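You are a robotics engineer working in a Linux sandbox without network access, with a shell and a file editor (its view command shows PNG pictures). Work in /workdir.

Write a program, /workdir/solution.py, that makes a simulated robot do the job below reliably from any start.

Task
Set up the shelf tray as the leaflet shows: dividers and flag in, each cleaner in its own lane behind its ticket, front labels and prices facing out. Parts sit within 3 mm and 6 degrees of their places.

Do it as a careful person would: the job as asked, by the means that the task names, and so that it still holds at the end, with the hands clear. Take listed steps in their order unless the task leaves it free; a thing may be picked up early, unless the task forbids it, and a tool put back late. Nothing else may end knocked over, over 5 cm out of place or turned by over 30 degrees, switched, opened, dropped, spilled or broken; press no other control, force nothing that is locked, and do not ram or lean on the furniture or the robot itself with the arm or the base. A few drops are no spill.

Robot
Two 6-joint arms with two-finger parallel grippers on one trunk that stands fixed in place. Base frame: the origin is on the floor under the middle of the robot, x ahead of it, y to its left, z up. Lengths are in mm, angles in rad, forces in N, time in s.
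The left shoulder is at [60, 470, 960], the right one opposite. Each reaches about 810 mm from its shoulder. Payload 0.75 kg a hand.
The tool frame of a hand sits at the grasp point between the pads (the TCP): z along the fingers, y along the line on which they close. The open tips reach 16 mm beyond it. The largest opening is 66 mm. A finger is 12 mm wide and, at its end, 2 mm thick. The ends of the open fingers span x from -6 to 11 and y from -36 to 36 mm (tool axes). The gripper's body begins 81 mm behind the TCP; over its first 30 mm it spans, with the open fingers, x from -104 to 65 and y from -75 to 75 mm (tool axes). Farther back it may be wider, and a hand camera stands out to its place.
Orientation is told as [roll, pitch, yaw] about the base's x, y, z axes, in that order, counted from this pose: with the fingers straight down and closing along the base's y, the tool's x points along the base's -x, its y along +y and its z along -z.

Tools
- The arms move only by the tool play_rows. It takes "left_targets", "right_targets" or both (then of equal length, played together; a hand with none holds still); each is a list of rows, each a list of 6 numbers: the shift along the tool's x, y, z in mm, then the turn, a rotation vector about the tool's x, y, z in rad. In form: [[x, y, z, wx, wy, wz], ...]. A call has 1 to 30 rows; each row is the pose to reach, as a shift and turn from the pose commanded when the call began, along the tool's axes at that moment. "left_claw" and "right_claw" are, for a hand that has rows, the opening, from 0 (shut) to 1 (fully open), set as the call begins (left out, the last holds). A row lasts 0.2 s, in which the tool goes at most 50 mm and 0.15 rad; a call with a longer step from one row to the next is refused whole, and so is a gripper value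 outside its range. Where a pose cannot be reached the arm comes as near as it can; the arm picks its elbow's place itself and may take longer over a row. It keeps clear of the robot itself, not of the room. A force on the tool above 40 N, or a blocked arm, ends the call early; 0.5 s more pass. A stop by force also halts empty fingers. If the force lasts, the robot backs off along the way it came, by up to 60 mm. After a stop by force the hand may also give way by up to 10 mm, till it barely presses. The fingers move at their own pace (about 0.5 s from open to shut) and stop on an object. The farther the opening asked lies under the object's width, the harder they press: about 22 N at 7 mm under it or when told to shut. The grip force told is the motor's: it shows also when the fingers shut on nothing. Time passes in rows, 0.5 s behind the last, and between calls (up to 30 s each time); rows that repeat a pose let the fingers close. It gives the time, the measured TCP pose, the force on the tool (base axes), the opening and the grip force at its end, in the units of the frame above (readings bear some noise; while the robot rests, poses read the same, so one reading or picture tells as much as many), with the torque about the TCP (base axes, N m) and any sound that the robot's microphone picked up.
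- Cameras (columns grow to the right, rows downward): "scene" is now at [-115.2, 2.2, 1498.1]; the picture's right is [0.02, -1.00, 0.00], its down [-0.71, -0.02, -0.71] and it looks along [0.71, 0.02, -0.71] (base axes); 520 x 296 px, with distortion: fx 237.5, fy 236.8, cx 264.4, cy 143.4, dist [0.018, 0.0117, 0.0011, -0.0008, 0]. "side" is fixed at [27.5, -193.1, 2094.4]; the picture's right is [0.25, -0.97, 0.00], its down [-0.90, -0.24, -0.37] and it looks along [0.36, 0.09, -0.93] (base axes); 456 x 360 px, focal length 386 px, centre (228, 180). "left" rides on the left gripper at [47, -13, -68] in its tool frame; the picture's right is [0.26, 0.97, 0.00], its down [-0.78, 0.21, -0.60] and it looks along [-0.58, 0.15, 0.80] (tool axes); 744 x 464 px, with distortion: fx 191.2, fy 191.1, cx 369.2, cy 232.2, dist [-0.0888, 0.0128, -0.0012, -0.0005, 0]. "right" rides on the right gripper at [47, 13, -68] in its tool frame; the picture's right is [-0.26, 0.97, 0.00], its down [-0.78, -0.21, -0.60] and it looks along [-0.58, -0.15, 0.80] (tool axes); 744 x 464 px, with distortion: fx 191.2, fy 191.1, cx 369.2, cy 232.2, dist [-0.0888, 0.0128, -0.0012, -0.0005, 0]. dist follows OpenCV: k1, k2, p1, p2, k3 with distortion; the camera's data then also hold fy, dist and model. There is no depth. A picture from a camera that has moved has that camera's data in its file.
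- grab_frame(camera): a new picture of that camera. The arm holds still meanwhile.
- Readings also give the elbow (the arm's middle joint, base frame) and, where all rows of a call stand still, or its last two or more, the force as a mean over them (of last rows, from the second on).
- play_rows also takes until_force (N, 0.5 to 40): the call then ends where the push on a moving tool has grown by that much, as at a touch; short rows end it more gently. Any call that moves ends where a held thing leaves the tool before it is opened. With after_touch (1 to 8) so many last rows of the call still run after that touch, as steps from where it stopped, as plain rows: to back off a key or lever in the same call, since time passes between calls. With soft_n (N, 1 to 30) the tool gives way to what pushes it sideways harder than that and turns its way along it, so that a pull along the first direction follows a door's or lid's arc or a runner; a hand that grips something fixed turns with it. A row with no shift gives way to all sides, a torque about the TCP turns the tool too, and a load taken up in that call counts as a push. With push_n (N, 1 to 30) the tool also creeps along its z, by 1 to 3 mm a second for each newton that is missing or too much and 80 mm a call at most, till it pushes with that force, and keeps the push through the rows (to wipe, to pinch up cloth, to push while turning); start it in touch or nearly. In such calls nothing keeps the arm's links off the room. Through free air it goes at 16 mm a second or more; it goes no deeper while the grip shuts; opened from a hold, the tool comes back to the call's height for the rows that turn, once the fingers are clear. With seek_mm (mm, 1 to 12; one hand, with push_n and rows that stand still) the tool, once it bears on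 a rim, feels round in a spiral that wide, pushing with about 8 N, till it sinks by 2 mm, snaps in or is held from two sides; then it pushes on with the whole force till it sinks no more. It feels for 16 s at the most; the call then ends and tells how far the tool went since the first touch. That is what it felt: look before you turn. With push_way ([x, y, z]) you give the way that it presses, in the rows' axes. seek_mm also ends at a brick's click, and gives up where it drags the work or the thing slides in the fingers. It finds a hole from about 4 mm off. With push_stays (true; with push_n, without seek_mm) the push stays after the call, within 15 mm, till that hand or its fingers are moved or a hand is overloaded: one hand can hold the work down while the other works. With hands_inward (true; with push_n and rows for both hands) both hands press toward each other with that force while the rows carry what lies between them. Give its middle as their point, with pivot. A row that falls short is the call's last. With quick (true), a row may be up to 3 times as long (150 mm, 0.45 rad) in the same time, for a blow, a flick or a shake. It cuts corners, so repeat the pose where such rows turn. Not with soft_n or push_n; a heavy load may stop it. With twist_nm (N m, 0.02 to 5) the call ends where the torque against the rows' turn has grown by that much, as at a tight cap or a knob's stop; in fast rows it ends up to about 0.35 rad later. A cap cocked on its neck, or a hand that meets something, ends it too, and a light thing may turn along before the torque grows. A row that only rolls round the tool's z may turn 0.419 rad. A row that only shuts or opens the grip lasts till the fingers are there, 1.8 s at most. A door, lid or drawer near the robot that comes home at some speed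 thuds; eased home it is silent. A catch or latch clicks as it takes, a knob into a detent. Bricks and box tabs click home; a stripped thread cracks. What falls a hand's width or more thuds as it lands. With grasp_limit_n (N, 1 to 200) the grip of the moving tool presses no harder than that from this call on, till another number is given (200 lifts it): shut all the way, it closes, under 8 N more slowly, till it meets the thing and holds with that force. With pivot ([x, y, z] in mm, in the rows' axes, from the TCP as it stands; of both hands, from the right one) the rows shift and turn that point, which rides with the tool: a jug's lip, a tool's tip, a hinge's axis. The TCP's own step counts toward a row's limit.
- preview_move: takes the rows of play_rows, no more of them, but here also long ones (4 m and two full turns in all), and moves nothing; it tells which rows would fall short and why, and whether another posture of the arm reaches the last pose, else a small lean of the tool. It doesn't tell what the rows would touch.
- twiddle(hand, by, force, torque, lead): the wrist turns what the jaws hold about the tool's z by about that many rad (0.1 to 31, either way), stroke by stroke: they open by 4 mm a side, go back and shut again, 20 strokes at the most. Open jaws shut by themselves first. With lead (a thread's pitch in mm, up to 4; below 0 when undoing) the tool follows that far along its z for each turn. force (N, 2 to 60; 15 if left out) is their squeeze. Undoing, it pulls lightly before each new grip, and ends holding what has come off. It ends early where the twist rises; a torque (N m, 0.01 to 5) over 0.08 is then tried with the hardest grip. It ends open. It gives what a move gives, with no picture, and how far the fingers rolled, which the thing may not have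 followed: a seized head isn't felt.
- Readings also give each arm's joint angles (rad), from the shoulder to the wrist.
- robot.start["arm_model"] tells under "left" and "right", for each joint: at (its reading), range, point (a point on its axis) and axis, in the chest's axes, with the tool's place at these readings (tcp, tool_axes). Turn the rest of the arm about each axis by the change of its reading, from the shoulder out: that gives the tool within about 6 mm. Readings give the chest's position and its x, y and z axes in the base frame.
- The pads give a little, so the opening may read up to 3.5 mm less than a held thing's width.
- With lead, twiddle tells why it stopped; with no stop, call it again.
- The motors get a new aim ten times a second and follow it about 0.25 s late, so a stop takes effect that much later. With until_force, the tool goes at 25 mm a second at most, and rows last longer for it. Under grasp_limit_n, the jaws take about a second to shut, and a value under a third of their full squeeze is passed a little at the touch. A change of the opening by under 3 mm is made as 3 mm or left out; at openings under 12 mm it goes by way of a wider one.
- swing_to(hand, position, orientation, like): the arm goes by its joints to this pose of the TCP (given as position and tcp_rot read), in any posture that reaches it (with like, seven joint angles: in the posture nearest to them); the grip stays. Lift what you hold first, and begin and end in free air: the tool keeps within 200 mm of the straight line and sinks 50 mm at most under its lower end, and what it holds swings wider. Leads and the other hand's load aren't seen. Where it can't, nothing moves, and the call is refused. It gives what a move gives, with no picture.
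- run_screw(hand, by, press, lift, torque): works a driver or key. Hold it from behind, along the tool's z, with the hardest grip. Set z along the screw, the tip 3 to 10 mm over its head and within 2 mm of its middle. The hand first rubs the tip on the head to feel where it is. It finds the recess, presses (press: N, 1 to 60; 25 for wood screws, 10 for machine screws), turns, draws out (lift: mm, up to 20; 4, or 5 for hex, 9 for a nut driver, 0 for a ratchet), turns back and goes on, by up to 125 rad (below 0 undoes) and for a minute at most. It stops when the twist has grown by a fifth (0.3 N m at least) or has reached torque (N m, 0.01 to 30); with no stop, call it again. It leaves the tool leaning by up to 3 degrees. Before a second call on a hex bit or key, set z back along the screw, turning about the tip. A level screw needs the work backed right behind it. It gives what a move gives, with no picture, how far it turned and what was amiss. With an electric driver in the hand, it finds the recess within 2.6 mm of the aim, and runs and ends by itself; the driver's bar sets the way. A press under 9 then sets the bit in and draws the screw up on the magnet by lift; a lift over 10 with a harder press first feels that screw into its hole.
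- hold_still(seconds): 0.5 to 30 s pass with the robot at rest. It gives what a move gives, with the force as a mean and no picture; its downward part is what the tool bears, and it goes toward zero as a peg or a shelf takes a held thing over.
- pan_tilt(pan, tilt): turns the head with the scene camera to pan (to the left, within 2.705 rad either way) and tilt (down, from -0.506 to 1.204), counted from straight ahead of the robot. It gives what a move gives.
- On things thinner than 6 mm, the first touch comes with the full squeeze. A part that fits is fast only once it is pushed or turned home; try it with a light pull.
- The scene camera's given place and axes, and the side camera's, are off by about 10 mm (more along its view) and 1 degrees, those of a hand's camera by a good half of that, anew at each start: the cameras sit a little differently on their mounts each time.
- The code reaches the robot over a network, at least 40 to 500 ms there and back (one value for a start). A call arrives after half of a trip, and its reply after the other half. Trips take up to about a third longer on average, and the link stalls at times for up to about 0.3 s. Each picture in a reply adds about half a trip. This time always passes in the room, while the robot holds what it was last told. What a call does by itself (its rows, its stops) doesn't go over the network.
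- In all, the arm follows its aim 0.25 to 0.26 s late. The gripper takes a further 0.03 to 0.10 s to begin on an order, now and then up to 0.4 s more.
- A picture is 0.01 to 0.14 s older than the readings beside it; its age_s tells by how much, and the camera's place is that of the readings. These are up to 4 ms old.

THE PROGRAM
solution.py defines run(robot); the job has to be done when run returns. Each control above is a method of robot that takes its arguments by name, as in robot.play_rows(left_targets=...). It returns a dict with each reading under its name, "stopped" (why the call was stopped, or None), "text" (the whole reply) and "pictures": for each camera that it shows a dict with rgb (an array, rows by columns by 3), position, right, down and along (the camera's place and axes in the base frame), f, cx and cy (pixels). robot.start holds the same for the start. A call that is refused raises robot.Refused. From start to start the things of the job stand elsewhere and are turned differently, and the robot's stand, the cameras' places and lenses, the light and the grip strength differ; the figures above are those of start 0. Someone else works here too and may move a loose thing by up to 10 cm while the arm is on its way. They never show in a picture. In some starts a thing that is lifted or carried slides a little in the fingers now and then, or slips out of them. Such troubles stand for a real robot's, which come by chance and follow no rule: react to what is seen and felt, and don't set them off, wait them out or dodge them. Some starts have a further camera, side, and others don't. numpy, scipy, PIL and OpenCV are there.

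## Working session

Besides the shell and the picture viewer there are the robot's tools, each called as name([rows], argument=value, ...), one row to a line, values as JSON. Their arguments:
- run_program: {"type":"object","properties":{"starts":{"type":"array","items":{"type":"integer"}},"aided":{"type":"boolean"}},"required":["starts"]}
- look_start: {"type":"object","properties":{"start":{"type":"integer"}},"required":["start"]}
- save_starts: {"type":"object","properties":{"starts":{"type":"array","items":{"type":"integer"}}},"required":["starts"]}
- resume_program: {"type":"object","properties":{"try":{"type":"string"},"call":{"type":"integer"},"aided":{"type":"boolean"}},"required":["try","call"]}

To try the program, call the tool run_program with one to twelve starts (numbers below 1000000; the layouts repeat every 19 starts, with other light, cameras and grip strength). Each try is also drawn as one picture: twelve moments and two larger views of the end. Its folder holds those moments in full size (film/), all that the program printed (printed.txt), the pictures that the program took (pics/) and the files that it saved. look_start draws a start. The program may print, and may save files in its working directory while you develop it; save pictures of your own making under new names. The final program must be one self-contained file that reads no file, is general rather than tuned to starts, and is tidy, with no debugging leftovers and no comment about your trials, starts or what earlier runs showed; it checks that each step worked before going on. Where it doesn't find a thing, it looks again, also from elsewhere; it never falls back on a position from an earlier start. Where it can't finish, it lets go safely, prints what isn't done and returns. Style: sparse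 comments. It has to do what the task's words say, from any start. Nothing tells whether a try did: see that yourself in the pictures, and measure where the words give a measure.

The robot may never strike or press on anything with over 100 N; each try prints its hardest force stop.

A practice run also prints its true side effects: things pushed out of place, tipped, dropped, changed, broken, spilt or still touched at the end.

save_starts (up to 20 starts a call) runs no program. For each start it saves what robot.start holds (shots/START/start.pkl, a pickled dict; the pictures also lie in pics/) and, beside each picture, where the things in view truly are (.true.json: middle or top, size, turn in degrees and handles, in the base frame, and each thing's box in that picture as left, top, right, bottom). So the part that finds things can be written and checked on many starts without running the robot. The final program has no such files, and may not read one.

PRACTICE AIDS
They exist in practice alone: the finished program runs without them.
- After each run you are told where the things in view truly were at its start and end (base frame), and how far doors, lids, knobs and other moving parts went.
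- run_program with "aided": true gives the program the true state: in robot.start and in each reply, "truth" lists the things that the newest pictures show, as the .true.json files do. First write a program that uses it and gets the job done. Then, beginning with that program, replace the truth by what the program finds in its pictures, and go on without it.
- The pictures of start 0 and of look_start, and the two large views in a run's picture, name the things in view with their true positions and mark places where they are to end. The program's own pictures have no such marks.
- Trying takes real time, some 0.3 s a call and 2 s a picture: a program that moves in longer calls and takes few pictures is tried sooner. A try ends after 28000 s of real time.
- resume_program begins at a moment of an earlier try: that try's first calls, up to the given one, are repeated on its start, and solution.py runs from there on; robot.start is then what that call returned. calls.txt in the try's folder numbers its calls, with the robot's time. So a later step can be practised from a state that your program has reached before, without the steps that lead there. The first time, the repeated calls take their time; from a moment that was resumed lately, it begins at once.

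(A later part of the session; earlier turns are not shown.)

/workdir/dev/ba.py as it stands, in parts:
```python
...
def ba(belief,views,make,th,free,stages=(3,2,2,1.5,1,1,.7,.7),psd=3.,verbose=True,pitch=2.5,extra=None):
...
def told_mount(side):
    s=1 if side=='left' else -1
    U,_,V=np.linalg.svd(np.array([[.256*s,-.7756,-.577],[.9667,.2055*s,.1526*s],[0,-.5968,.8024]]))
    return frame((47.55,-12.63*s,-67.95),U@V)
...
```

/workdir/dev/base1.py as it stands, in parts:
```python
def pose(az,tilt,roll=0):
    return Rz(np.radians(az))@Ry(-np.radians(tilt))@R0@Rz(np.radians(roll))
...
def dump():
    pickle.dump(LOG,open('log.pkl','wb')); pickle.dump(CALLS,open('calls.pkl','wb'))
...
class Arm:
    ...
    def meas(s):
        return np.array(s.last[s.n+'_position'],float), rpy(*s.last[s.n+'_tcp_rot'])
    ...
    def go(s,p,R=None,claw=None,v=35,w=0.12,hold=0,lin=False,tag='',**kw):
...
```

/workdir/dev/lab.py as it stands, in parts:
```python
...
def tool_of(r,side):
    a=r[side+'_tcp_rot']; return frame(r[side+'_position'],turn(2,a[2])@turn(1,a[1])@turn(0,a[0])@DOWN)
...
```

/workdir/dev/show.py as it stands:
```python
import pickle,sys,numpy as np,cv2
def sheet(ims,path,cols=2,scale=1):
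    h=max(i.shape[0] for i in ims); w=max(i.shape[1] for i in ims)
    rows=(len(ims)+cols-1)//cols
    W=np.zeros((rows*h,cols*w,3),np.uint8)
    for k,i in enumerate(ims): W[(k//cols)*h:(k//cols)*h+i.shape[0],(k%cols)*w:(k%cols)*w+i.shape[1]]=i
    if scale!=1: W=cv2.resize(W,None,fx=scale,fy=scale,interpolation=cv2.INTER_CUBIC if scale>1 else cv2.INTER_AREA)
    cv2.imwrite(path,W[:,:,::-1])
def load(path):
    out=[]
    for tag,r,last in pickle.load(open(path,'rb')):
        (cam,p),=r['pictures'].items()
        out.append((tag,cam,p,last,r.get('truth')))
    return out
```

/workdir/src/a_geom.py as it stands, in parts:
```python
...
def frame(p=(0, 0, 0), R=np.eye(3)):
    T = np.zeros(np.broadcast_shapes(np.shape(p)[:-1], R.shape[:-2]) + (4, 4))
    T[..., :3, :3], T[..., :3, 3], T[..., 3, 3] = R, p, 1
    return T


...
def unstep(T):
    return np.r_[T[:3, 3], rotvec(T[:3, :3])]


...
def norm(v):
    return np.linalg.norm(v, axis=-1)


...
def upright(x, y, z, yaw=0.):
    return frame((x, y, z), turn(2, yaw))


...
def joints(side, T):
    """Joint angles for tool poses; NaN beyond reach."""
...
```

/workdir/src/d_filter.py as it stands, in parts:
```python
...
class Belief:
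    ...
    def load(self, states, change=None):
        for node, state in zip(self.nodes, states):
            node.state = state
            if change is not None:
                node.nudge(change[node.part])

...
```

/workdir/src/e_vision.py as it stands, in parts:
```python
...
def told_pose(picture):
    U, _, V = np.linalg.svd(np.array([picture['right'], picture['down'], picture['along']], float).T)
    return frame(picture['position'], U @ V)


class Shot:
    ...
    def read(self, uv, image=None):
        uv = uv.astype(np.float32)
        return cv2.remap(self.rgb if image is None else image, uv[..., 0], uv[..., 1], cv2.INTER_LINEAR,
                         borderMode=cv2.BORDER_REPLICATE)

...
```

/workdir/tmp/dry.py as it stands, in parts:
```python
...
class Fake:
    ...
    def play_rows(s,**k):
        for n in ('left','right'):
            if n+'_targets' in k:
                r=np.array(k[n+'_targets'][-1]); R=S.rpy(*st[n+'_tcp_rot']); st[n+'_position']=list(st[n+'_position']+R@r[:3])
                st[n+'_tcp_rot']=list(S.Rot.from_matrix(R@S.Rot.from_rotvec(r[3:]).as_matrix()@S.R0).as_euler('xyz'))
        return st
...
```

```bash
cd /workdir
grep -n "id" tmp/run3.py | head; cat > tmp/t.py <<'EOF'
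exec(open('dev/lab.py').read())
C=pickle.load(open('runs/006_start15/calls.pkl','rb')); prev=None
for tag,side,a,p,R,last in C:
    if side!='left': continue
    qc=np.degrees(joints(side,frame(p,R))); qm=np.degrees(joints(side,tool_of(last,side)))
    if tag=='id' and prev is not None: print(len(a['left_targets']),'dc',qc-prev[0],'dm',qm-prev[1],'lag',qc-qm)
    prev=qc,qm
EOF
python3 tmp/t.py | head -40
```

```text
45:        L.go(p,P,tag='id',hold=3*(i%10==9))
46:        if i%4==0: L.snap('id')
48:    t=find(T,'divider',lambda t:t['centre'][1]); f,a=fr(t); g=f(-20,0,73-6); P=pose(a,30,0); name='divider'
1 dc [-0.04 -0.09  0.45 -0.08 -0.43 -0.29] dm [-0.01 -0.1   0.21  0.13 -0.39 -0.05] lag [-0.15 -0.7   0.18  0.6  -0.33 -0.38]
1 dc [-0.38  0.69 -0.63  1.04 -0.37  0.05] dm [-0.17  0.07 -0.12  1.15 -0.42 -0.06] lag [-0.35 -0.07 -0.32  0.49 -0.28 -0.26]
1 dc [ 1.52 -0.49 -1.69  0.89 -0.63  0.58] dm [ 1.25 -0.13 -1.28  0.66 -0.55  0.41] lag [-0.08 -0.43 -0.73  0.72 -0.36 -0.1 ]
1 dc [-0.45  0.7   0.47 -1.64 -0.1  -0.38] dm [-0.44  0.   -0.05 -0.96 -0.06 -0.43] lag [-0.1   0.27 -0.22  0.04 -0.41 -0.05]
1 dc [-0.47 -0.18 -0.1   0.68  0.09 -0.16] dm [-0.36  0.05 -0.13  0.32 -0.16 -0.13] lag [-0.2   0.04 -0.19  0.4  -0.16 -0.08]
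1 dc [ 0.55 -0.48  0.23 -1.13  0.78 -0.51] dm [ 0.27 -0.05  0.12 -1.06  0.44 -0.19] lag [ 0.08 -0.39 -0.08  0.33  0.17 -0.4 ]
1 dc [-0.02 -0.14  0.93 -1.12 -0.81 -1.  ] dm [ 0.04  0.03  1.01 -1.08 -0.69 -1.21] lag [ 0.01 -0.56 -0.16  0.29  0.05 -0.19]
1 dc [-0.62  0.54  0.29  0.66  1.61 -1.06] dm [-0.42 -0.02  0.05  0.47  1.76 -0.91] lag [-0.19 -0.    0.09  0.48 -0.1  -0.34]
1 dc [-1.11  1.67  0.52  2.15 -0.05 -0.22] dm [-1.08  1.35  0.17  1.85  0.14 -0.31] lag [-0.21  0.33  0.43  0.78 -0.29 -0.25]
4 dc [ 0.69 -0.39  0.16 -0.99 -0.97  1.43] dm [ 0.48  0.08  0.89 -0.55 -1.52  1.22] lag [ 0.   -0.14 -0.3   0.34  0.25 -0.04]
1 dc [ 0.23 -1.37  1.03  0.26  0.53  0.68] dm [ 0.13 -0.3   0.31 -0.01  0.75  0.38] lag [ 0.1  -1.22  0.42  0.61  0.04  0.25]
1 dc [-0.92  1.71  0.39  3.31  0.19 -0.83] dm [-0.53  0.05  0.53  3.21 -0.   -0.26] lag [-0.29  0.44  0.28  0.71  0.23 -0.31]
1 dc [ 0.   -1.09  0.66 -0.15 -0.48 -0.23] dm [-0.01  0.07  0.63  0.09 -0.07 -0.21] lag [-0.28 -0.71  0.32  0.47 -0.18 -0.34]
1 dc [ 0.29  1.07 -0.68 -0.66 -0.11  1.46] dm [ 0.05 -0.08  0.22 -0.75 -0.32  1.38] lag [-0.05  0.45 -0.59  0.56  0.02 -0.26]
1 dc [ 0.98  0.23  0.21 -3.04 -0.98 -2.56] dm [ 1.03  0.26 -0.12 -2.73 -0.39 -2.09] lag [-0.1   0.42 -0.26  0.26 -0.57 -0.73]
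1 dc [ 0.01  0.38 -0.97  0.53  0.72  0.09] dm [ 0.05  0.31 -0.83 -0.18  0.18 -0.09] lag [-0.13  0.49 -0.4   0.97 -0.03 -0.55]
1 dc [-0.13 -1.24 -1.32  0.91  0.71  0.1 ] dm [-0.02  0.02 -0.97  1.29  0.44 -0.11] lag [-0.24 -0.77 -0.75  0.59  0.24 -0.34]
1 dc [ 0.06 -1.97  1.24  1.56 -1.05 -0.14] dm [ 0.09 -1.85  0.43  1.11 -0.58  0.34] lag [-0.27 -0.88  0.07  1.04 -0.22 -0.81]
1 dc [ 0.62  0.4  -0.76 -1.04  0.35  0.74] dm [ 0.51 -0.11  0.13 -0.33 -0.14  0.19] lag [-0.17 -0.37 -0.82  0.32  0.26 -0.26]
4 dc [-0.45 -0.52  0.87 -1.22  0.98 -0.25] dm [-0.26 -0.03 -0.05 -1.35  1.15 -0.15] lag [-0.36 -0.87  0.1   0.45  0.09 -0.37]
1 dc [-0.58  1.35 -0.28  2.01 -0.21  1.99] dm [-0.82  0.05  0.12  2.08 -0.17  1.11] lag [-0.13  0.44 -0.3   0.38  0.05  0.5 ]
1 dc [ 0.49 -0.06 -0.7  -0.05 -0.76 -0.06] dm [ 0.27 -0.05 -0.74 -0.02 -0.29  0.61] lag [ 0.1   0.43 -0.26  0.35 -0.42 -0.17]
1 dc [-0.19  0.7  -0.1  -1.69  1.42 -0.74] dm [ 0.06  0.62 -0.24 -1.58  0.85 -0.56] lag [-0.15  0.51 -0.12  0.24  0.16 -0.35]
1 dc [ 1.39  1.29  0.41 -1.03  0.47 -0.21] dm [ 1.31  1.49  0.06 -1.28  0.83 -0.3 ] lag [-0.07  0.31  0.23  0.48 -0.21 -0.27]
1 dc [-0.54 -1.07 -1.52  0.04 -0.91 -0.4 ] dm [-0.03  0.04 -1.04 -0.4  -0.7   0.01] lag [-0.58 -0.8  -0.24  0.93 -0.42 -0.68]
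1 dc [-0.19 -0.44 -0.33  0.35 -0.    1.77] dm [-0.39 -0.17 -0.02  0.42 -0.4   1.23] lag [-0.39 -1.07 -0.55  0.85 -0.03 -0.13]
1 dc [-0.4  -0.51 -1.29  3.67  0.83  0.53] dm [-0.59 -0.44 -1.57  3.73  0.84  0.43] lag [-0.21 -1.14 -0.28  0.8  -0.04 -0.04]
1 dc [ 0.06 -0.38  2.03 -1.22 -0.17  1.08] dm [-0.01 -0.31  1.45 -0.52 -0.25  0.69] lag [-0.14 -1.21  0.3   0.09  0.03  0.35]
1 dc [-0.61  0.54  0.89 -0.94  0.54 -0.73] dm [-0.55 -0.04  0.62 -1.16  0.26 -0.24] lag [-0.2  -0.62  0.57  0.31  0.31 -0.13]
4 dc [-0.3  -0.47 -2.18 -2.26 -3.45  0.17] dm [-0.63 -0.06 -1.51 -2.06 -3.07 -0.25] lag [ 0.12 -1.04 -0.1   0.1  -0.07  0.29]
1 dc [ 0.22 -0.85  0.96  0.22  0.33 -0.68] dm [-0.   -0.35  0.19 -0.    0.43 -0.07] lag [ 0.34 -1.55  0.67  0.33 -0.17 -0.33]
1 dc [ 0.23  1.11  0.49  0.37 -0.97  0.99] dm [ 0.39  0.02  1.24  0.3  -1.32  0.16] lag [ 0.18 -0.46 -0.08  0.4   0.18  0.5 ]
1 dc [-0.63 -0.27 -0.3  -2.75 -1.18  0.58] dm [-0.43 -0.05 -0.01 -2.3  -0.77  0.79] lag [-0.02 -0.68 -0.37 -0.04 -0.23  0.29]
1 dc [ 0.35  0.29 -0.28  1.2  -0.06 -1.11] dm [ 0.14 -0.05 -0.43  0.56 -0.04 -0.3 ] lag [ 0.19 -0.34 -0.22  0.59 -0.25 -0.52]
1 dc [-0.14 -0.54  0.38  1.38  0.87 -1.3 ] dm [ 0.07  0.01  0.27  1.29  0.05 -1.58] lag [-0.02 -0.88 -0.11  0.68  0.57 -0.24]
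1 dc [ 0.06  3.19 -0.95 -1.    0.67 -0.71] dm [ 0.05  1.88 -0.43 -0.57  0.95 -0.63] lag [-0.01  0.43 -0.62  0.26  0.3  -0.32]
1 dc [ 0.13 -1.39 -0.17 -2.22  0.72  2.02] dm [-0.01 -0.01 -0.02 -1.65  0.46  1.01] lag [ 0.13 -0.96 -0.77 -0.31  0.56  0.68]
1 dc [ 0.28 -0.11  0.14 -0.19  1.37 -0.08] dm [ 0.38 -0.04 -0.14 -0.66  1.16  0.46] lag [ 0.03 -1.03 -0.48  0.16  0.77  0.15]
1 dc [ 0.29 -1.96 -0.53  3.31  2.08 -2.72] dm [ 0.53 -1.6  -0.5   2.72  2.4  -2.06] lag [-0.21 -1.39 -0.52  0.75  0.46 -0.51]
4 dc [ 0.29 -0.79 -0.63  0.73 -2.95  1.55] dm [ 0.24 -0.83 -0.95  0.56 -2.34  1.56] lag [-0.16 -1.35 -0.2   0.92 -0.16 -0.51]
```

```bash
cd /workdir && cat > tmp/t.py <<'EOF'
exec(open('dev/lab.py').read())
for run in ('006_start15','007_start12','007_start5'):
  C=pickle.load(open(f'runs/{run}/calls.pkl','rb')); prev={}; n=0
  for tag,side,a,p,R,last in C:
    qc=np.degrees(joints(side,frame(p,R))); T=tool_of(last,side); qm=np.degrees(joints(side,T))
    if side in prev and np.abs(qc-prev[side][0]).max()<.02 and n<9: n+=1; print(run,tag,side,len(a[side+'_targets']),a.get(side+'_claw'),'dm',qm-prev[side][1],'dp',T[:3,3]-prev[side][2][:3,3],'lag',qc-qm)
    prev[side]=qc,qm,T
    o='left' if side=='right' else 'right'
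    if o in prev:
        T=tool_of(last,o); d=T[:3,3]-prev[o][2][:3,3]
        if norm(d)>.5 and n<12: n+=1; print('   idle arm moved',o,d,'while',tag)
        prev[o]=prev[o][0],np.degrees(joints(o,T)),T
L=load('runs/006_start15/log.pkl')
for l in L[:8]: x=unstep(inv(tool_of(l[3],'left'))@told_pose(l[2])@inv(told_mount('left'))); print('pic vs reply',x[:3],np.degrees(x[3:]))
print(C[3][5]['text'])
EOF
python3 tmp/t.py
```

```text
   idle arm moved right [ 0.  -0.2 -0.5] while 
   idle arm moved right [-0.4  0.  -0.4] while id
   idle arm moved left [ 0.2 -0.4  0.3] while 
   idle arm moved right [0.4 0.7 0.4] while 
006_start15 claw left 4 0 dm [-0.77  0.01  0.01 -0.18  0.02 -0.09] dp [-2.9 -5.  -0.3] lag [ 0.43  0.19  0.23  0.91  0.65 -0.11]
   idle arm moved right [0.3 0.4 0.2] while claw
006_start15 seek left 5 None dm [-0.44  1.08  0.11  0.8  -1.54 -2.2 ] dp [ 1.3 -6.3 -8. ] lag [ 0.46 -1.04 -0.03 -0.7   0.98  2.12]
006_start15 claw left 4 0.3 dm [ 0.02 -0.02  0.25 -0.06 -0.15 -0.04] dp [-0.5  0.4 -1.3] lag [ 0.03  0.07 -0.45 -0.21  0.43  0.19]
006_start15 claw left 4 0 dm [ 0.01 -0.03 -0.04  0.01 -0.34 -1.07] dp [1.4 0.2 0.3] lag [-0.6   0.13 -0.93  1.01  0.66  0.02]
   idle arm moved left [ 0.9 -0.2  0.5] while 
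   idle arm moved right [-1.2  2.8 -6.5] while 
   idle arm moved right [ 0.1 -0.1 -0.8] while claw
   idle arm moved right [-0.1 -0.2  1. ] while 
   idle arm moved left [-0.4  0.3 -0.8] while 
   idle arm moved right [-0.1  0.2 -0.8] while 
   idle arm moved right [ 0.1  0.  -0.5] while 
   idle arm moved left [-0.8  2.4 -1.2] while 
007_start12 claw right 4 0 dm [-0.09  1.01 -0.11  2.49  0.39  5.55] dp [ 1.1  2.8 -4.3] lag [ 0.15  2.65  2.   -2.54  0.74  2.56]
   idle arm moved right [ 0.1 -0.1 -1. ] while 
   idle arm moved left [-1.  -0.4 -1.8] while down
   idle arm moved left [ 0.6 -0.7  0.6] while claw
   idle arm moved right [0.3 0.  2.1] while 
   idle arm moved left [-0.7  0.8  0.3] while 
   idle arm moved right [ 0.  -0.2  1.4] while 
   idle arm moved right [-0.5 -0.3  1.7] while 
   idle arm moved right [-0.1  0.  -1.3] while 
   idle arm moved left [-0.9  1.1 -1.2] while 
   idle arm moved left [0.2 0.6 0.2] while 
007_start5 claw right 4 0 dm [-0.04  0.05 -0.26  0.21  0.2  -0.09] dp [-0.1  0.4  1. ] lag [-0.56 -1.   -0.78  1.14 -0.   -0.43]
   idle arm moved left [-1.4  0.4 -4. ] while 
   idle arm moved left [15.8  7.4 -0.5] while 
   idle arm moved left [15.2  6.5 -0.7] while 
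   idle arm moved left [-31.6 -14.6  -2.2] while 
   idle arm moved left [-0.1  1.1 -1.5] while 
   idle arm moved left [ 0.3 -0.6 -0.9] while 
   idle arm moved left [ 0.2 -0.3  0.7] while 
pic vs reply [-0.32 -0.38  0.15] [0.04 0.03 0.07]
pic vs reply [-0.05 -0.29 -0.02] [ 0.04 -0.09  0.05]
pic vs reply [0.2  0.03 0.63] [-0.08  0.06  0.1 ]
pic vs reply [-0.01 -0.41  0.14] [ 0.08 -0.05  0.04]
pic vs reply [-0.47 -0.2  -0.14] [ 0.05 -0.04  0.04]
pic vs reply [-0.43 -0.49 -0.15] [ 0.07 -0.02  0.27]
pic vs reply [-0.53 -0.44 -0.41] [ 0.11 -0.07 -0.  ]
pic vs reply [ 0.78 -0.18  0.69] [-0.06  0.19  0.12]
time_s: 9.7
left_position: [229.9, 524.1, 1197.9]
left_tcp_rot: [-0.026, -0.429, 0.185]
left_wrist_force: [0.2, 0.8, 2.6]
left_moment: [-0.08, 0.08, -0.02]
left_finger_gap: 66.0
left_gripper_force: 0.1
left_joint angles: [-0.469, -0.738, 0.0, 1.758, 0.145, 1.716, -0.241]
left_elbow: [-81.1, 399.0, 1222.1]
right_position: [228.3, -519.0, 1202.1]
right_tcp_rot: [-0.012, -0.44, -0.168]
right_wrist_force: [0.9, -0.4, 3.8]
right_moment: [0.09, 0.19, 0.02]
right_finger_gap: 66.0
right_gripper_force: 0.1
right_joint angles: [-0.365, -0.75, 0.0, 1.747, 0.072, 1.71, -0.168]
right_elbow: [-90.0, -413.2, 1220.2]
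right joints allow a turn about the tool's z of: [3.142, -2.793]
chest position: [0.0, 0.2, 960.1]
chest axes: [[1.0, 0.0, 0.0], [0.0, 1.0, 0.0], [0.0, 0.0, 1.0]]
head pan, tilt: [-0.04, 0.726]
```

```bash
cd /workdir && cat > tmp/run5.py <<'EOF'
def run(robot):
    L,R=Arm(robot,'left'),Arm(robot,'right')
    try:
        for A,s in ((L,1),(R,-1)):
            p,_=A.meas(); A.go([p[0],p[1],max(p[2],1170)],lin=True); A.go([230,520*s,1200],pose(-10*s,25))
        L.go([330,230,1120],pose(-20,35)); R.go([300,-560,1200],pose(0,35))
        E=[]
        def both(tag,rows,**k):
            rows=[[float(v) for v in r] for r in rows]
            a={}
            for A in (L,R):
                a[A.n+'_targets']=[list(A.R.T@np.array(r[:3]))+list(A.R.T@np.array(r[3:])) for r in rows]
                A.p=A.p+rows[-1][:3]; A.R=Rot.from_rotvec(rows[-1][3:]).as_matrix()@A.R
            note(tag,robot.play_rows(**a,**k))
        def note(tag,r): E.append((tag,{A.n:(A.p.copy(),A.R.copy()) for A in (L,R)},{k:v for k,v in r.items() if k!='pictures'}))
        Z=np.zeros(6)
        for i in range(4): note('hold',robot.hold_still(seconds=.5))
        for i in range(8): both('zero',[Z]*(1+i%2*3))
        for i in range(3): note('hold',robot.hold_still(seconds=2))
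        for ax in (2,1,0):
            e=np.eye(6)[ax]
            for s in (1,-1):
                for i in range(12 if ax==2 else 6):
                    both(f'stair{ax}',[e*s*1.5])
                    if i%3==2: note('hold',robot.hold_still(seconds=.5))
        for i in range(8):
            e=np.eye(6)[2]*(-1)**i*4; both('ramp',[e*min(k,5) for k in range(1,8)]); note('hold',robot.hold_still(seconds=.5))
        rng=np.random.default_rng(0)
        for i in range(8):
            d=np.r_[rng.normal(0,5,3),rng.normal(0,.02,3)]; both('away',[d]); both('back',[-d*min(k,4)/4 for k in range(1,7)])
        for i in range(6):
            d=np.r_[rng.normal(0,5,3),rng.normal(0,.02,3)]; both('away',[d]); both('backf',[-d*min(k,4)/4 for k in range(1,5)],until_force=20)
        pickle.dump(E,open('exp.pkl','wb'))
    finally: dump()
EOF
cat dev/kin0.py dev/base1.py tmp/run5.py > solution.py; grep -n "pose(" tmp/run4.py | head -4
```

```text
11:    for A in (L,R): A.go(A.p+[-10,0,max(0,1170-A.p[2])],pose(0,5,0) if 0 else A.R) if ik(A.n,A.p+[-10,0,max(0,1170-A.p[2])],A.R) is not None else A.go(A.p+[-20,20*np.sign(A.p[1])*(abs(A.p[1])<470),30],pose(0,10,0))
12:    L.go([230,520,1200],pose(10,25,0)); R.go([230,-520,1200],pose(-10,25,0)); robot.pan_tilt(pan=0,tilt=.8); L.snap('scene','scene'); L.snap('home'); R.snap('home')
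14:    for p,P in ((ho(-170,-90,300),pose(-15,15,0)),(ho(-150,-90,260),pose(-30,45,160)),(tr(-90,90,260),pose(-35,20,0)),(tr(-70,40,170),pose(-45,30,0))):
17:    L.go([230,400,1200],pose(0,25,0))
```

run_program(starts=[5,7], aided=true)

```text
start 5: the program crashed; ended at 0 s after 0 calls; force stops 0; side effects: none; picture: runs/008_start5/film.png
truly, at the start (base frame, mm): shelf tray middle [435.0, 37.0, 904.0], turned -88.0 degrees; lane divider middle [435.0, 362.0, 916.0], turned -92.0 degrees; lane divider middle [433.0, 322.0, 916.0], turned -92.0 degrees; lane divider middle [432.0, 282.0, 916.0], turned -92.0 degrees; teal price ticket middle [427.0, 419.0, 909.0], turned -92.0 degrees; yellow price ticket middle [384.0, 491.0, 909.0], turned -92.0 degrees; purple price ticket middle [382.0, 420.0, 909.0], turned -92.0 degrees; green price ticket middle [429.0, 490.0, 909.0], turned -92.0 degrees; offer flag middle [489.0, 478.0, 1001.0], turned -92.0 degrees; small bathroom cleaner bottle middle [412.0, -214.0, 969.0], turned -85.0 degrees; small floor cleaner jug middle [410.0, -308.0, 973.0], turned -96.0 degrees; small bleach bottle middle [408.0, -399.0, 956.0], turned -21.0 degrees; small toilet cleaner bottle middle [407.0, -475.0, 959.0], turned -115.0 degrees; small toilet cleaner bottle middle [498.0, -220.0, 959.0], turned 81.0 degrees; small bleach bottle middle [496.0, -305.0, 956.0], turned -131.0 degrees; small bathroom cleaner bottle middle [494.0, -376.0, 969.0], turned -11.0 degrees
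truly, at the end (base frame, mm): shelf tray middle [435.0, 37.0, 904.0], turned -88.0 degrees; lane divider middle [435.0, 362.0, 916.0], turned -92.0 degrees; lane divider middle [433.0, 322.0, 916.0], turned -92.0 degrees; lane divider middle [432.0, 282.0, 916.0], turned -92.0 degrees; teal price ticket middle [427.0, 419.0, 909.0], turned -92.0 degrees; yellow price ticket middle [384.0, 491.0, 909.0], turned -92.0 degrees; purple price ticket middle [382.0, 420.0, 909.0], turned -92.0 degrees; green price ticket middle [429.0, 490.0, 909.0], turned -92.0 degrees; offer flag middle [489.0, 478.0, 1001.0], turned -92.0 degrees; small bathroom cleaner bottle middle [412.0, -214.0, 969.0], turned -85.0 degrees; small floor cleaner jug middle [410.0, -308.0, 973.0], turned -96.0 degrees; small bleach bottle middle [408.0, -399.0, 956.0], turned -21.0 degrees; small toilet cleaner bottle middle [407.0, -475.0, 959.0], turned -115.0 degrees; small toilet cleaner bottle middle [498.0, -220.0, 959.0], turned 81.0 degrees; small bleach bottle middle [496.0, -305.0, 956.0], turned -131.0 degrees; small bathroom cleaner bottle middle [494.0, -376.0, 969.0], turned -11.0 degrees
Traceback (most recent call last):
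  File "solution.py", line 92, in run
    p,_=A.meas(); A.go([p[0],p[1],max(p[2],1170)],lin=True); A.go([230,520*s,1200],pose(-10*s,25))
                  ~~~~^^^^^^^^^^^^^^^^^^^^^^^^^^^^^^^^^^^^^
  File "solution.py", line 56, in go
    assert q is not None and (q>LO).all() and (q<HI).all(),(p,q)
           ^^^^^^^^^^^^^^^^^^^^^^^^^^^^^^^^^^^^^^^^^^^^^^^
AssertionError: (array([ 281. ,   66.2, 1170. ]), None)

start 7: the program ran to its end; ended at 160 s after 129 calls; force stops 0; side effects: none; picture: runs/008_start7/film.png
truly, at the start (base frame, mm): shelf tray middle [353.0, -21.0, 904.0], turned -93.0 degrees; lane divider middle [336.0, 308.0, 916.0], turned -83.0 degrees; lane divider middle [342.0, 268.0, 916.0], turned -83.0 degrees; lane divider middle [347.0, 229.0, 916.0], turned -83.0 degrees; teal price ticket middle [319.0, 363.0, 909.0], turned -83.0 degrees; yellow price ticket middle [265.0, 428.0, 909.0], turned -83.0 degrees; purple price ticket middle [274.0, 357.0, 909.0], turned -83.0 degrees; green price ticket middle [310.0, 434.0, 909.0], turned -83.0 degrees; offer flag middle [371.0, 432.0, 1001.0], turned -83.0 degrees; small bathroom cleaner bottle middle [340.0, -263.0, 969.0], turned -93.0 degrees; small floor cleaner jug middle [325.0, -356.0, 973.0], turned -104.0 degrees; small bleach bottle middle [311.0, -446.0, 956.0], turned -29.0 degrees; small toilet cleaner bottle middle [300.0, -521.0, 959.0], turned -123.0 degrees; small toilet cleaner bottle middle [424.0, -280.0, 959.0], turned 73.0 degrees; small bleach bottle middle [411.0, -364.0, 956.0], turned -139.0 degrees; small bathroom cleaner bottle middle [400.0, -434.0, 969.0], turned -19.0 degrees
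truly, at the end (base frame, mm): shelf tray middle [353.0, -21.0, 904.0], turned -93.0 degrees; lane divider middle [336.0, 308.0, 916.0], turned -83.0 degrees; lane divider middle [342.0, 268.0, 916.0], turned -83.0 degrees; lane divider middle [347.0, 229.0, 916.0], turned -83.0 degrees; teal price ticket middle [319.0, 363.0, 909.0], turned -83.0 degrees; yellow price ticket middle [265.0, 428.0, 909.0], turned -83.0 degrees; purple price ticket middle [274.0, 357.0, 909.0], turned -83.0 degrees; green price ticket middle [310.0, 434.0, 909.0], turned -83.0 degrees; offer flag middle [371.0, 432.0, 1001.0], turned -83.0 degrees; small bathroom cleaner bottle middle [340.0, -263.0, 969.0], turned -93.0 degrees; small floor cleaner jug middle [325.0, -356.0, 973.0], turned -104.0 degrees; small bleach bottle middle [311.0, -446.0, 956.0], turned -29.0 degrees; small toilet cleaner bottle middle [300.0, -521.0, 959.0], turned -123.0 degrees; small toilet cleaner bottle middle [424.0, -280.0, 959.0], turned 73.0 degrees; small bleach bottle middle [411.0, -364.0, 956.0], turned -139.0 degrees; small bathroom cleaner bottle middle [400.0, -434.0, 969.0], turned -19.0 degrees
1  left t 0.8 at [ 299.8  469.7 1168.4] cmd [ 300.7  469.4 1170. ] F [-3.5, -0.8, -4.2] gap 66.1 0.0 None [("left joints allow a turn about the tool's z of", [2.967, -2.967])]
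2  left t 2.5 at [ 229.5  520.5 1200.8] cmd [ 230.  520. 1200.] F [1.0, 1.4, 5.2] gap 66.1 0.1 None [("left joints allow a turn about the tool's z of", [2.269, -3.665])]
3  right t 3.4 at [ 267.2 -232.3 1170.3] cmd [ 268.1 -231.1 1170. ] F [-4.6, -5.2, -5.2] gap 66.1 0.1 None [("right joints allow a turn about the tool's z of", [2.094, -3.84])]
4  right t 6.9 at [ 229.6 -522.5 1199.3] cmd [ 230. -520. 1200.] F [2.0, -0.2, 4.9] gap 66.1 0.1 None [("right joints allow a turn about the tool's z of", [3.665, -2.269])]
5  left t 10.6 at [ 328.2  231.4 1120.4] cmd [ 330.  230. 1120.] F [-0.6, 0.7, 2.3] gap 66.1 0.0 None [("left joints allow a turn about the tool's z of", [3.665, -2.443])]
6  right t 11.9 at [ 297.5 -561.6 1200.8] cmd [ 300. -560. 1200.] F [-0.6, -0.2, 3.0] gap 66.1 0.1 None [("right joints allow a turn about the tool's z of", [3.491, -2.443])]
```

```bash
cd /workdir && cat > tmp/t.py <<'EOF'
exec(open('dev/lab.py').read())
E=pickle.load(open('runs/008_start7/exp.pkl','rb')); side='left'
q0=None
for tag,c,r in E:
    T=tool_of(r,side); C=frame(*c[side]); qm=np.degrees(joints(side,T)); qc=np.degrees(joints(side,C))
    if q0 is None: q0=qc; p0=C[:3,3]
    if tag in('away',): continue
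    print(f'{tag:7s}','c',(C[:3,3]-p0).round(1),'m',(T[:3,3]-p0).round(1),'qm',qm-q0,'lag',qc-qm)
EOF
python3 tmp/t.py | sed 's/  */ /g' | awk 'NR<=62 || NR>78'
```

```text
hold c [0. 0. 0.] m [-1.3 1.3 0. ] qm [-0.43 -0.15 0.13 0.75 0.49 -0.77] lag [ 0.43 0.15 -0.13 -0.75 -0.49 0.77]
hold c [0. 0. 0.] m [-1.2 1.1 -0.4] qm [-0.4 -0.13 0.2 0.69 0.37 -0.65] lag [ 0.4 0.13 -0.2 -0.69 -0.37 0.65]
hold c [0. 0. 0.] m [-1.2 1.1 -0.5] qm [-0.36 -0.08 0.13 0.6 0.46 -0.57] lag [ 0.36 0.08 -0.13 -0.6 -0.46 0.57]
hold c [0. 0. 0.] m [-1.2 1.1 -0.6] qm [-0.36 -0.08 0.15 0.6 0.45 -0.58] lag [ 0.36 0.08 -0.15 -0.6 -0.45 0.58]
zero c [0. 0. 0.] m [-1.2 1.1 -0.7] qm [-0.36 -0.08 0.17 0.6 0.43 -0.58] lag [ 0.36 0.08 -0.17 -0.6 -0.43 0.58]
zero c [0. 0. 0.] m [-1.2 1.1 -0.9] qm [-0.4 -0.07 0.19 0.68 0.43 -0.66] lag [ 0.4 0.07 -0.19 -0.68 -0.43 0.66]
zero c [0. 0. 0.] m [-1.3 1.3 -1. ] qm [-0.39 -0.11 0.24 0.68 0.42 -0.65] lag [ 0.39 0.11 -0.24 -0.68 -0.42 0.65]
zero c [0. 0. 0.] m [-1.3 1.3 -1.1] qm [-0.39 -0.11 0.27 0.68 0.4 -0.66] lag [ 0.39 0.11 -0.27 -0.68 -0.4 0.66]
zero c [0. 0. 0.] m [-1.2 1.3 -1.2] qm [-0.37 -0.1 0.28 0.67 0.38 -0.65] lag [ 0.37 0.1 -0.28 -0.67 -0.38 0.65]
zero c [0. 0. 0.] m [-1.2 1.3 -1.3] qm [-0.37 -0.1 0.3 0.68 0.36 -0.66] lag [ 0.37 0.1 -0.3 -0.68 -0.36 0.66]
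zero c [0. 0. 0.] m [-1.2 1.3 -1.3] qm [-0.37 -0.1 0.3 0.68 0.36 -0.66] lag [ 0.37 0.1 -0.3 -0.68 -0.36 0.66]
zero c [0. 0. 0.] m [-1.2 1.3 -1.4] qm [-0.37 -0.1 0.32 0.67 0.33 -0.56] lag [ 0.37 0.1 -0.32 -0.67 -0.33 0.56]
hold c [0. 0. 0.] m [-1.2 1.2 -1.5] qm [-0.38 -0.09 0.33 0.68 0.32 -0.59] lag [ 0.38 0.09 -0.33 -0.68 -0.32 0.59]
hold c [0. 0. 0.] m [-0.9 0.8 -1.6] qm [-0.42 0.02 0.25 0.76 0.33 -0.66] lag [ 0.42 -0.02 -0.25 -0.76 -0.33 0.66]
hold c [0. 0. 0.] m [-0.9 0.8 -1.7] qm [-0.42 0.02 0.27 0.76 0.31 -0.67] lag [ 0.42 -0.02 -0.27 -0.76 -0.31 0.67]
stair2 c [0. 0. 1.5] m [-1.1 1.1 -1.8] qm [-0.38 0.01 0.26 0.66 0.42 -0.58] lag [ 0.38 0.01 -0.56 -0.71 -0.15 0.68]
stair2 c [0. 0. 3.] m [-1.1 1.3 -1.2] qm [-0.45 0.08 0.06 0.8 0.71 -0.75] lag [ 0.45 -0.03 -0.67 -0.89 -0.18 0.96]
stair2 c [0. 0. 4.5] m [-1.1 1.3 1.2] qm [-0.44 0.03 -0.31 0.75 0.98 -0.5 ] lag [ 0.44 0.04 -0.6 -0.88 -0.17 0.81]
hold c [0. 0. 4.5] m [-1.1 1.4 1.4] qm [-0.43 0.02 -0.34 0.73 1.01 -0.47] lag [ 0.43 0.05 -0.58 -0.87 -0.2 0.78]
stair2 c [0. 0. 6.] m [-1.1 1.4 2.2] qm [-0.45 0.08 -0.57 0.74 1.26 -0.54] lag [ 0.45 0.01 -0.66 -0.92 -0.18 0.95]
stair2 c [0. 0. 7.5] m [-0.8 1. 4.5] qm [-0.46 0.21 -1.12 0.68 1.66 -0.38] lag [ 0.46 -0.09 -0.41 -0.9 -0.31 0.9 ]
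stair2 c [0. 0. 9.] m [-0.8 1. 5.5] qm [-0.46 0.22 -1.33 0.65 1.84 -0.31] lag [ 0.46 -0.08 -0.52 -0.91 -0.22 0.93]
hold c [0. 0. 9.] m [-0.7 0.9 5.7] qm [-0.45 0.25 -1.39 0.64 1.87 -0.3 ] lag [ 0.45 -0.11 -0.45 -0.9 -0.26 0.91]
stair2 c [ 0. 0. 10.5] m [-0.5 1. 6.8] qm [-0.44 0.22 -1.53 0.68 1.93 -0.25] lag [ 0.44 -0.05 -0.63 -0.98 -0.05 0.97]
stair2 c [ 0. 0. 12.] m [-0.6 1.1 8.7] qm [-0.41 0.29 -2. 0.54 2.39 -0.04] lag [ 0.41 -0.09 -0.48 -0.88 -0.24 0.86]
stair2 c [ 0. 0. 13.5] m [-0.7 1.3 9.7] qm [-0.4 0.27 -2.17 0.5 2.57 0.04] lag [ 0.4 -0.04 -0.62 -0.88 -0.15 0.87]
hold c [ 0. 0. 13.5] m [-0.7 1.3 9.9] qm [-0.4 0.27 -2.21 0.5 2.61 0.05] lag [ 0.4 -0.04 -0.58 -0.88 -0.19 0.86]
stair2 c [ 0. 0. 15.] m [-0.7 1.3 10.8] qm [-0.4 0.29 -2.4 0.47 2.77 0.12] lag [ 0.4 -0.02 -0.7 -0.89 -0.08 0.9 ]
stair2 c [ 0. 0. 16.5] m [-0.2 1.3 13. ] qm [-0.35 0.41 -2.93 0.45 3.17 0.19] lag [ 0.35 -0.12 -0.49 -0.91 -0.21 0.92]
stair2 c [ 0. 0. 18.] m [-0.8 1. 14.5] qm [-0.46 0.4 -3.21 0.4 3.44 0.31] lag [ 0.46 -0.06 -0.54 -0.9 -0.22 0.9 ]
hold c [ 0. 0. 18.] m [-0.7 1. 15. ] qm [-0.36 0.38 -3.29 0.24 3.44 0.48] lag [ 0.36 -0.05 -0.45 -0.74 -0.21 0.73]
stair2 c [ 0. 0. 16.5] m [-0.7 0.9 15. ] qm [-0.42 0.34 -3.21 0.34 3.33 0.38] lag [ 0.42 -0.04 -0.21 -0.8 -0.37 0.73]
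stair2 c [ 0. 0. 15.] m [-0.3 0.5 15.1] qm [-0.28 0.38 -3.27 0.11 3.19 0.68] lag [ 0.28 -0.12 0.16 -0.53 -0.51 0.34]
stair2 c [ 0. 0. 13.5] m [-0.8 -0.7 13.8] qm [-0.39 0.39 -3.02 -0. 2.86 0.89] lag [ 0.39 -0.16 0.24 -0.38 -0.44 0.02]
hold c [ 0. 0. 13.5] m [-0.8 -0.6 13.5] qm [-0.37 0.37 -2.95 -0. 2.8 0.89] lag [ 0.37 -0.14 0.16 -0.38 -0.38 0.03]
stair2 c [ 0. 0. 12.] m [-0.6 -0.6 11.4] qm [-0.33 0.42 -2.63 0. 2.56 0.9 ] lag [ 0.33 -0.22 0.16 -0.34 -0.41 -0.09]
stair2 c [ 0. 0. 10.5] m [-0.5 -0.7 10.2] qm [-0.31 0.41 -2.4 -0. 2.32 0.9 ] lag [ 0.31 -0.25 0.24 -0.29 -0.44 -0.19]
stair2 c [0. 0. 9.] m [-0.7 -1.2 8.5] qm [-0.41 0.43 -2.09 0.1 2.04 0.68] lag [ 0.41 -0.29 0.24 -0.35 -0.43 -0.07]
hold c [0. 0. 9.] m [-0.7 -1.1 8.2] qm [-0.4 0.41 -2.01 0.1 1.99 0.67] lag [ 0.4 -0.27 0.16 -0.35 -0.38 -0.06]
stair2 c [0. 0. 7.5] m [-0.8 -1.2 7. ] qm [-0.35 0.36 -1.73 0. 1.7 0.68] lag [ 0.35 -0.24 0.2 -0.22 -0.36 -0.17]
stair2 c [0. 0. 6.] m [-0.7 -1.5 5.7] qm [-0.38 0.43 -1.57 0.04 1.55 0.52] lag [ 0.38 -0.34 0.34 -0.22 -0.48 -0.11]
stair2 c [0. 0. 4.5] m [-0.7 -1.4 4.1] qm [-0.37 0.39 -1.23 0.08 1.26 0.43] lag [ 0.37 -0.32 0.31 -0.21 -0.46 -0.12]
hold c [0. 0. 4.5] m [-0.7 -1.4 3.9] qm [-0.37 0.38 -1.18 0.09 1.23 0.42] lag [ 0.37 -0.32 0.27 -0.22 -0.42 -0.11]
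stair2 c [0. 0. 3.] m [-0.9 -1.5 2.1] qm [-0.38 0.41 -0.9 0.07 1.04 0.32] lag [ 0.38 -0.36 0.29 -0.16 -0.5 -0.12]
stair2 c [0. 0. 1.5] m [-0.6 -1.3 -0.5] qm [-0.28 0.36 -0.37 0.06 0.52 0.31] lag [ 0.28 -0.34 0.06 -0.11 -0.25 -0.21]
stair2 c [0. 0. 0.] m [-0.7 -1.5 -1.2] qm [-0.32 0.37 -0.24 0.11 0.41 0.21] lag [ 0.32 -0.37 0.24 -0.11 -0.41 -0.21]
hold c [0. 0. 0.] m [-0.6 -1.5 -1.4] qm [-0.3 0.38 -0.21 0.1 0.36 0.22] lag [ 0.3 -0.38 0.21 -0.1 -0.36 -0.22]
stair1 c [0. 1.5 0. ] m [-1.1 -0.8 -3.8] qm [-0.33 0.36 0.18 0.18 0.3 0.15] lag [ 0.54 -0.58 0. -0.3 -0.34 0.08]
stair1 c [0. 3. 0.] m [ 0.4 1. -3.9] qm [0.04 0.34 0.22 0.19 0.29 0.3 ] lag [ 0.38 -0.78 0.16 -0.42 -0.37 0.16]
stair1 c [0. 4.5 0. ] m [ 0.4 2. -3.8] qm [0.12 0.23 0.3 0.22 0.34 0.42] lag [ 0.51 -0.88 0.26 -0.57 -0.45 0.28]
hold c [0. 4.5 0. ] m [ 0.1 2.5 -4.2] qm [0.14 0.11 0.47 0.22 0.27 0.41] lag [ 0.5 -0.77 0.08 -0.57 -0.39 0.29]
stair1 c [0. 6. 0.] m [ 0.2 3.3 -3.7] qm [ 0.32 -0.01 0.49 0.03 0.27 0.63] lag [ 0.53 -0.86 0.26 -0.5 -0.43 0.31]
stair1 c [0. 7.5 0. ] m [ 0.6 5.3 -3.5] qm [ 0.68 -0.25 0.65 -0.16 0.23 1.03] lag [ 0.39 -0.83 0.27 -0.43 -0.42 0.15]
stair1 c [0. 9. 0.] m [-0.2 7.2 -4.1] qm [ 0.81 -0.63 1.09 -0.22 0.13 1.14] lag [ 0.48 -0.67 0.01 -0.49 -0.36 0.28]
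hold c [0. 9. 0.] m [-0.2 7.3 -4.1] qm [ 0.82 -0.64 1.1 -0.23 0.12 1.16] lag [ 0.47 -0.66 0. -0.48 -0.36 0.26]
stair1 c [0. 7.5 0. ] m [-0.3 7.3 -4.1] qm [ 0.81 -0.66 1.11 -0.22 0.13 1.14] lag [ 0.26 -0.43 -0.19 -0.37 -0.32 0.04]
stair1 c [0. 6. 0.] m [-0.2 7.3 -4. ] qm [ 0.82 -0.64 1.08 -0.23 0.14 1.17] lag [ 0.03 -0.23 -0.34 -0.24 -0.3 -0.23]
stair1 c [0. 4.5 0. ] m [-0.3 7.1 -3.9] qm [ 0.79 -0.67 1.11 -0.23 0.08 1.05] lag [-0.16 0.02 -0.55 -0.12 -0.2 -0.35]
hold c [0. 4.5 0. ] m [-0.6 6.3 -3.5] qm [ 0.64 -0.63 1.02 -0.17 0.1 0.82] lag [-0.01 -0.02 -0.46 -0.18 -0.22 -0.11]
stair1 c [0. 3. 0.] m [-1.3 5.4 -3.4] qm [ 0.39 -0.58 0.96 -0.04 0.19 0.56] lag [ 0.03 0.14 -0.58 -0.19 -0.27 -0.09]
stair1 c [0. 1.5 0. ] m [-0.9 4.3 -3.5] qm [ 0.35 -0.4 0.82 -0.07 0.13 0.62] lag [-0.14 0.18 -0.63 -0.04 -0.17 -0.38]
stair1 c [0. 0. 0.] m [-1.5 2.3 -3.9] qm [-0.04 -0.18 0.71 0.14 0.15 0.17] lag [ 0.04 0.18 -0.71 -0.14 -0.15 -0.17]
hold c [0. 0. 0.] m [ 2.3 -2. -4.2] qm [-0.03 0.92 -0.19 0.25 0.01 0.12] lag [ 0.03 -0.92 0.19 -0.25 -0.01 -0.12]
ramp c [ 0. 0. 20.] m [ 0.9 0.9 13.2] qm [-0.07 0.83 -3.51 0.01 3.6 0.98] lag [ 0.07 -0.45 -0.66 -0.56 -0.02 0.37]
hold c [ 0. 0. 20.] m [ 0.9 0.8 13.5] qm [-0.12 0.79 -3.49 0.11 3.54 0.9 ] lag [ 0.12 -0.41 -0.68 -0.65 0.04 0.44]
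ramp c [0. 0. 0.] m [ 0.8 -1.2 -4.2] qm [-0.16 0.72 -0.08 0.24 0.3 0.14] lag [ 0.16 -0.72 0.08 -0.24 -0.3 -0.14]
hold c [0. 0. 0.] m [ 0.7 -1.1 -4.3] qm [-0.16 0.7 -0.04 0.24 0.29 0.13] lag [ 0.16 -0.7 0.04 -0.24 -0.29 -0.13]
ramp c [ 0. 0. 20.] m [-0. 0.6 14.8] qm [-0.21 0.66 -3.6 -0.01 3.65 1.05] lag [ 0.21 -0.28 -0.57 -0.53 -0.07 0.29]
hold c [ 0. 0. 20.] m [-0. 0.6 15.1] qm [-0.21 0.66 -3.66 -0.02 3.71 1.07] lag [ 0.21 -0.28 -0.51 -0.53 -0.12 0.27]
ramp c [0. 0. 0.] m [ 0.2 -1.4 -4.2] qm [-0.25 0.66 -0.02 0.22 0.3 0.17] lag [ 0.25 -0.66 0.02 -0.22 -0.3 -0.17]
hold c [0. 0. 0.] m [ 0.1 -1.3 -4.3] qm [-0.25 0.63 0.02 0.23 0.28 0.17] lag [ 0.25 -0.63 -0.02 -0.23 -0.28 -0.17]
ramp c [ 0. 0. 20.] m [-0. 0.8 13.8] qm [-0.06 0.62 -3.42 -0.24 3.5 1.31] lag [ 0.06 -0.24 -0.75 -0.3 0.09 0.04]
hold c [ 0. 0. 20.] m [-0.1 0.9 14.2] qm [-0.07 0.6 -3.48 -0.25 3.57 1.33] lag [ 0.07 -0.22 -0.69 -0.3 0.01 0.01]
ramp c [0. 0. 0.] m [ 0.2 -1. -3.1] qm [-0.22 0.59 -0.16 0.22 0.44 0.07] lag [ 0.22 -0.59 0.16 -0.22 -0.44 -0.07]
hold c [0. 0. 0.] m [ 0.1 -1. -3.3] qm [-0.19 0.56 -0.09 0.16 0.36 0.2 ] lag [ 0.19 -0.56 0.09 -0.16 -0.36 -0.2 ]
ramp c [ 0. 0. 20.] m [-0.2 0.8 15.1] qm [-0.26 0.63 -3.64 0.06 3.76 0.9 ] lag [ 0.26 -0.25 -0.53 -0.61 -0.18 0.44]
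hold c [ 0. 0. 20.] m [-0.2 0.8 15.3] qm [-0.18 0.6 -3.65 -0.08 3.72 1.03] lag [ 0.18 -0.22 -0.52 -0.46 -0.13 0.31]
ramp c [0. 0. 0.] m [ 0.2 -1.2 -3.2] qm [-0.24 0.58 -0.1 0.25 0.34 0.07] lag [ 0.24 -0.58 0.1 -0.25 -0.34 -0.07]
hold c [0. 0. 0.] m [ 0.1 -1.1 -3.3] qm [-0.25 0.55 -0.06 0.25 0.33 0.06] lag [ 0.25 -0.55 0.06 -0.25 -0.33 -0.06]
back c [0. 0. 0.] m [-0. -1. -3.2] qm [-0.4 0.49 0.04 0.57 0.28 -0.17] lag [ 0.4 -0.49 -0.04 -0.57 -0.28 0.17]
back c [0. 0. 0.] m [-0.8 1.8 -3. ] qm [-0.13 -0.09 0.54 0.43 0.13 -0.34] lag [ 0.13 0.09 -0.54 -0.43 -0.13 0.34]
back c [0. 0. 0.] m [-2. 0.7 -2.6] qm [-0.44 -0.2 0.63 0.55 0.03 -0.4 ] lag [ 0.44 0.2 -0.63 -0.55 -0.03 0.4 ]
back c [0. 0. 0.] m [-1. 2.2 -3. ] qm [-0.44 -0.04 0.53 1.05 0.43 -0.64] lag [ 0.44 0.04 -0.53 -1.05 -0.43 0.64]
back c [0. 0. 0.] m [ 0.1 1.9 -3.4] qm [-0.05 0.04 0.51 0.52 0.09 -0.2 ] lag [ 0.05 -0.04 -0.51 -0.52 -0.09 0.2 ]
back c [0. 0. 0.] m [-1.6 1. -2.5] qm [-0.55 0.1 0.25 0.83 0.64 -0.35] lag [ 0.55 -0.1 -0.25 -0.83 -0.64 0.35]
back c [0. 0. 0.] m [ 0.3 -0.1 -1.3] qm [-0.3 0.2 0.08 0.67 0.12 -0.2 ] lag [ 0.3 -0.2 -0.08 -0.67 -0.12 0.2 ]
back c [0. 0. 0.] m [ 1.3 -0.8 -4.3] qm [-0.02 0.77 -0.12 0.16 0.33 -0.18] lag [ 0.02 -0.77 0.12 -0.16 -0.33 0.18]
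backf c [0. 0. 0.] m [ 0.5 0.4 -3.9] qm [-0. 0.28 0.35 0.23 -0.04 -0.06] lag [ 0. -0.28 -0.35 -0.23 0.04 0.06]
backf c [0. 0. 0.] m [-2.1 1. -2.8] qm [-0.43 -0.11 0.5 0.5 0.31 -0.12] lag [ 0.43 0.11 -0.5 -0.5 -0.31 0.12]
backf c [0. 0. 0.] m [-0.5 -1.6 -2.3] qm [-0.34 0.42 -0.07 0.2 0.24 -0.23] lag [ 0.34 -0.42 0.07 -0.2 -0.24 0.23]
backf c [0. 0. 0.] m [-0.3 1.3 -0.8] qm [ 0.1 -0.22 0.35 0.01 -0.13 0.22] lag [-0.1 0.22 -0.35 -0.01 0.13 -0.22]
backf c [0. 0. 0.] m [ 1.2 0.6 -2.1] qm [-0.12 0.31 0.09 0.68 0.14 -0.75] lag [ 0.12 -0.31 -0.09 -0.68 -0.14 0.75]
backf c [0. 0. 0.] m [-0.9 2.2 -3.7] qm [ 0.07 -0.28 0.87 0.14 -0.26 0.05] lag [-0.07 0.28 -0.87 -0.14 0.26 -0.05]
```

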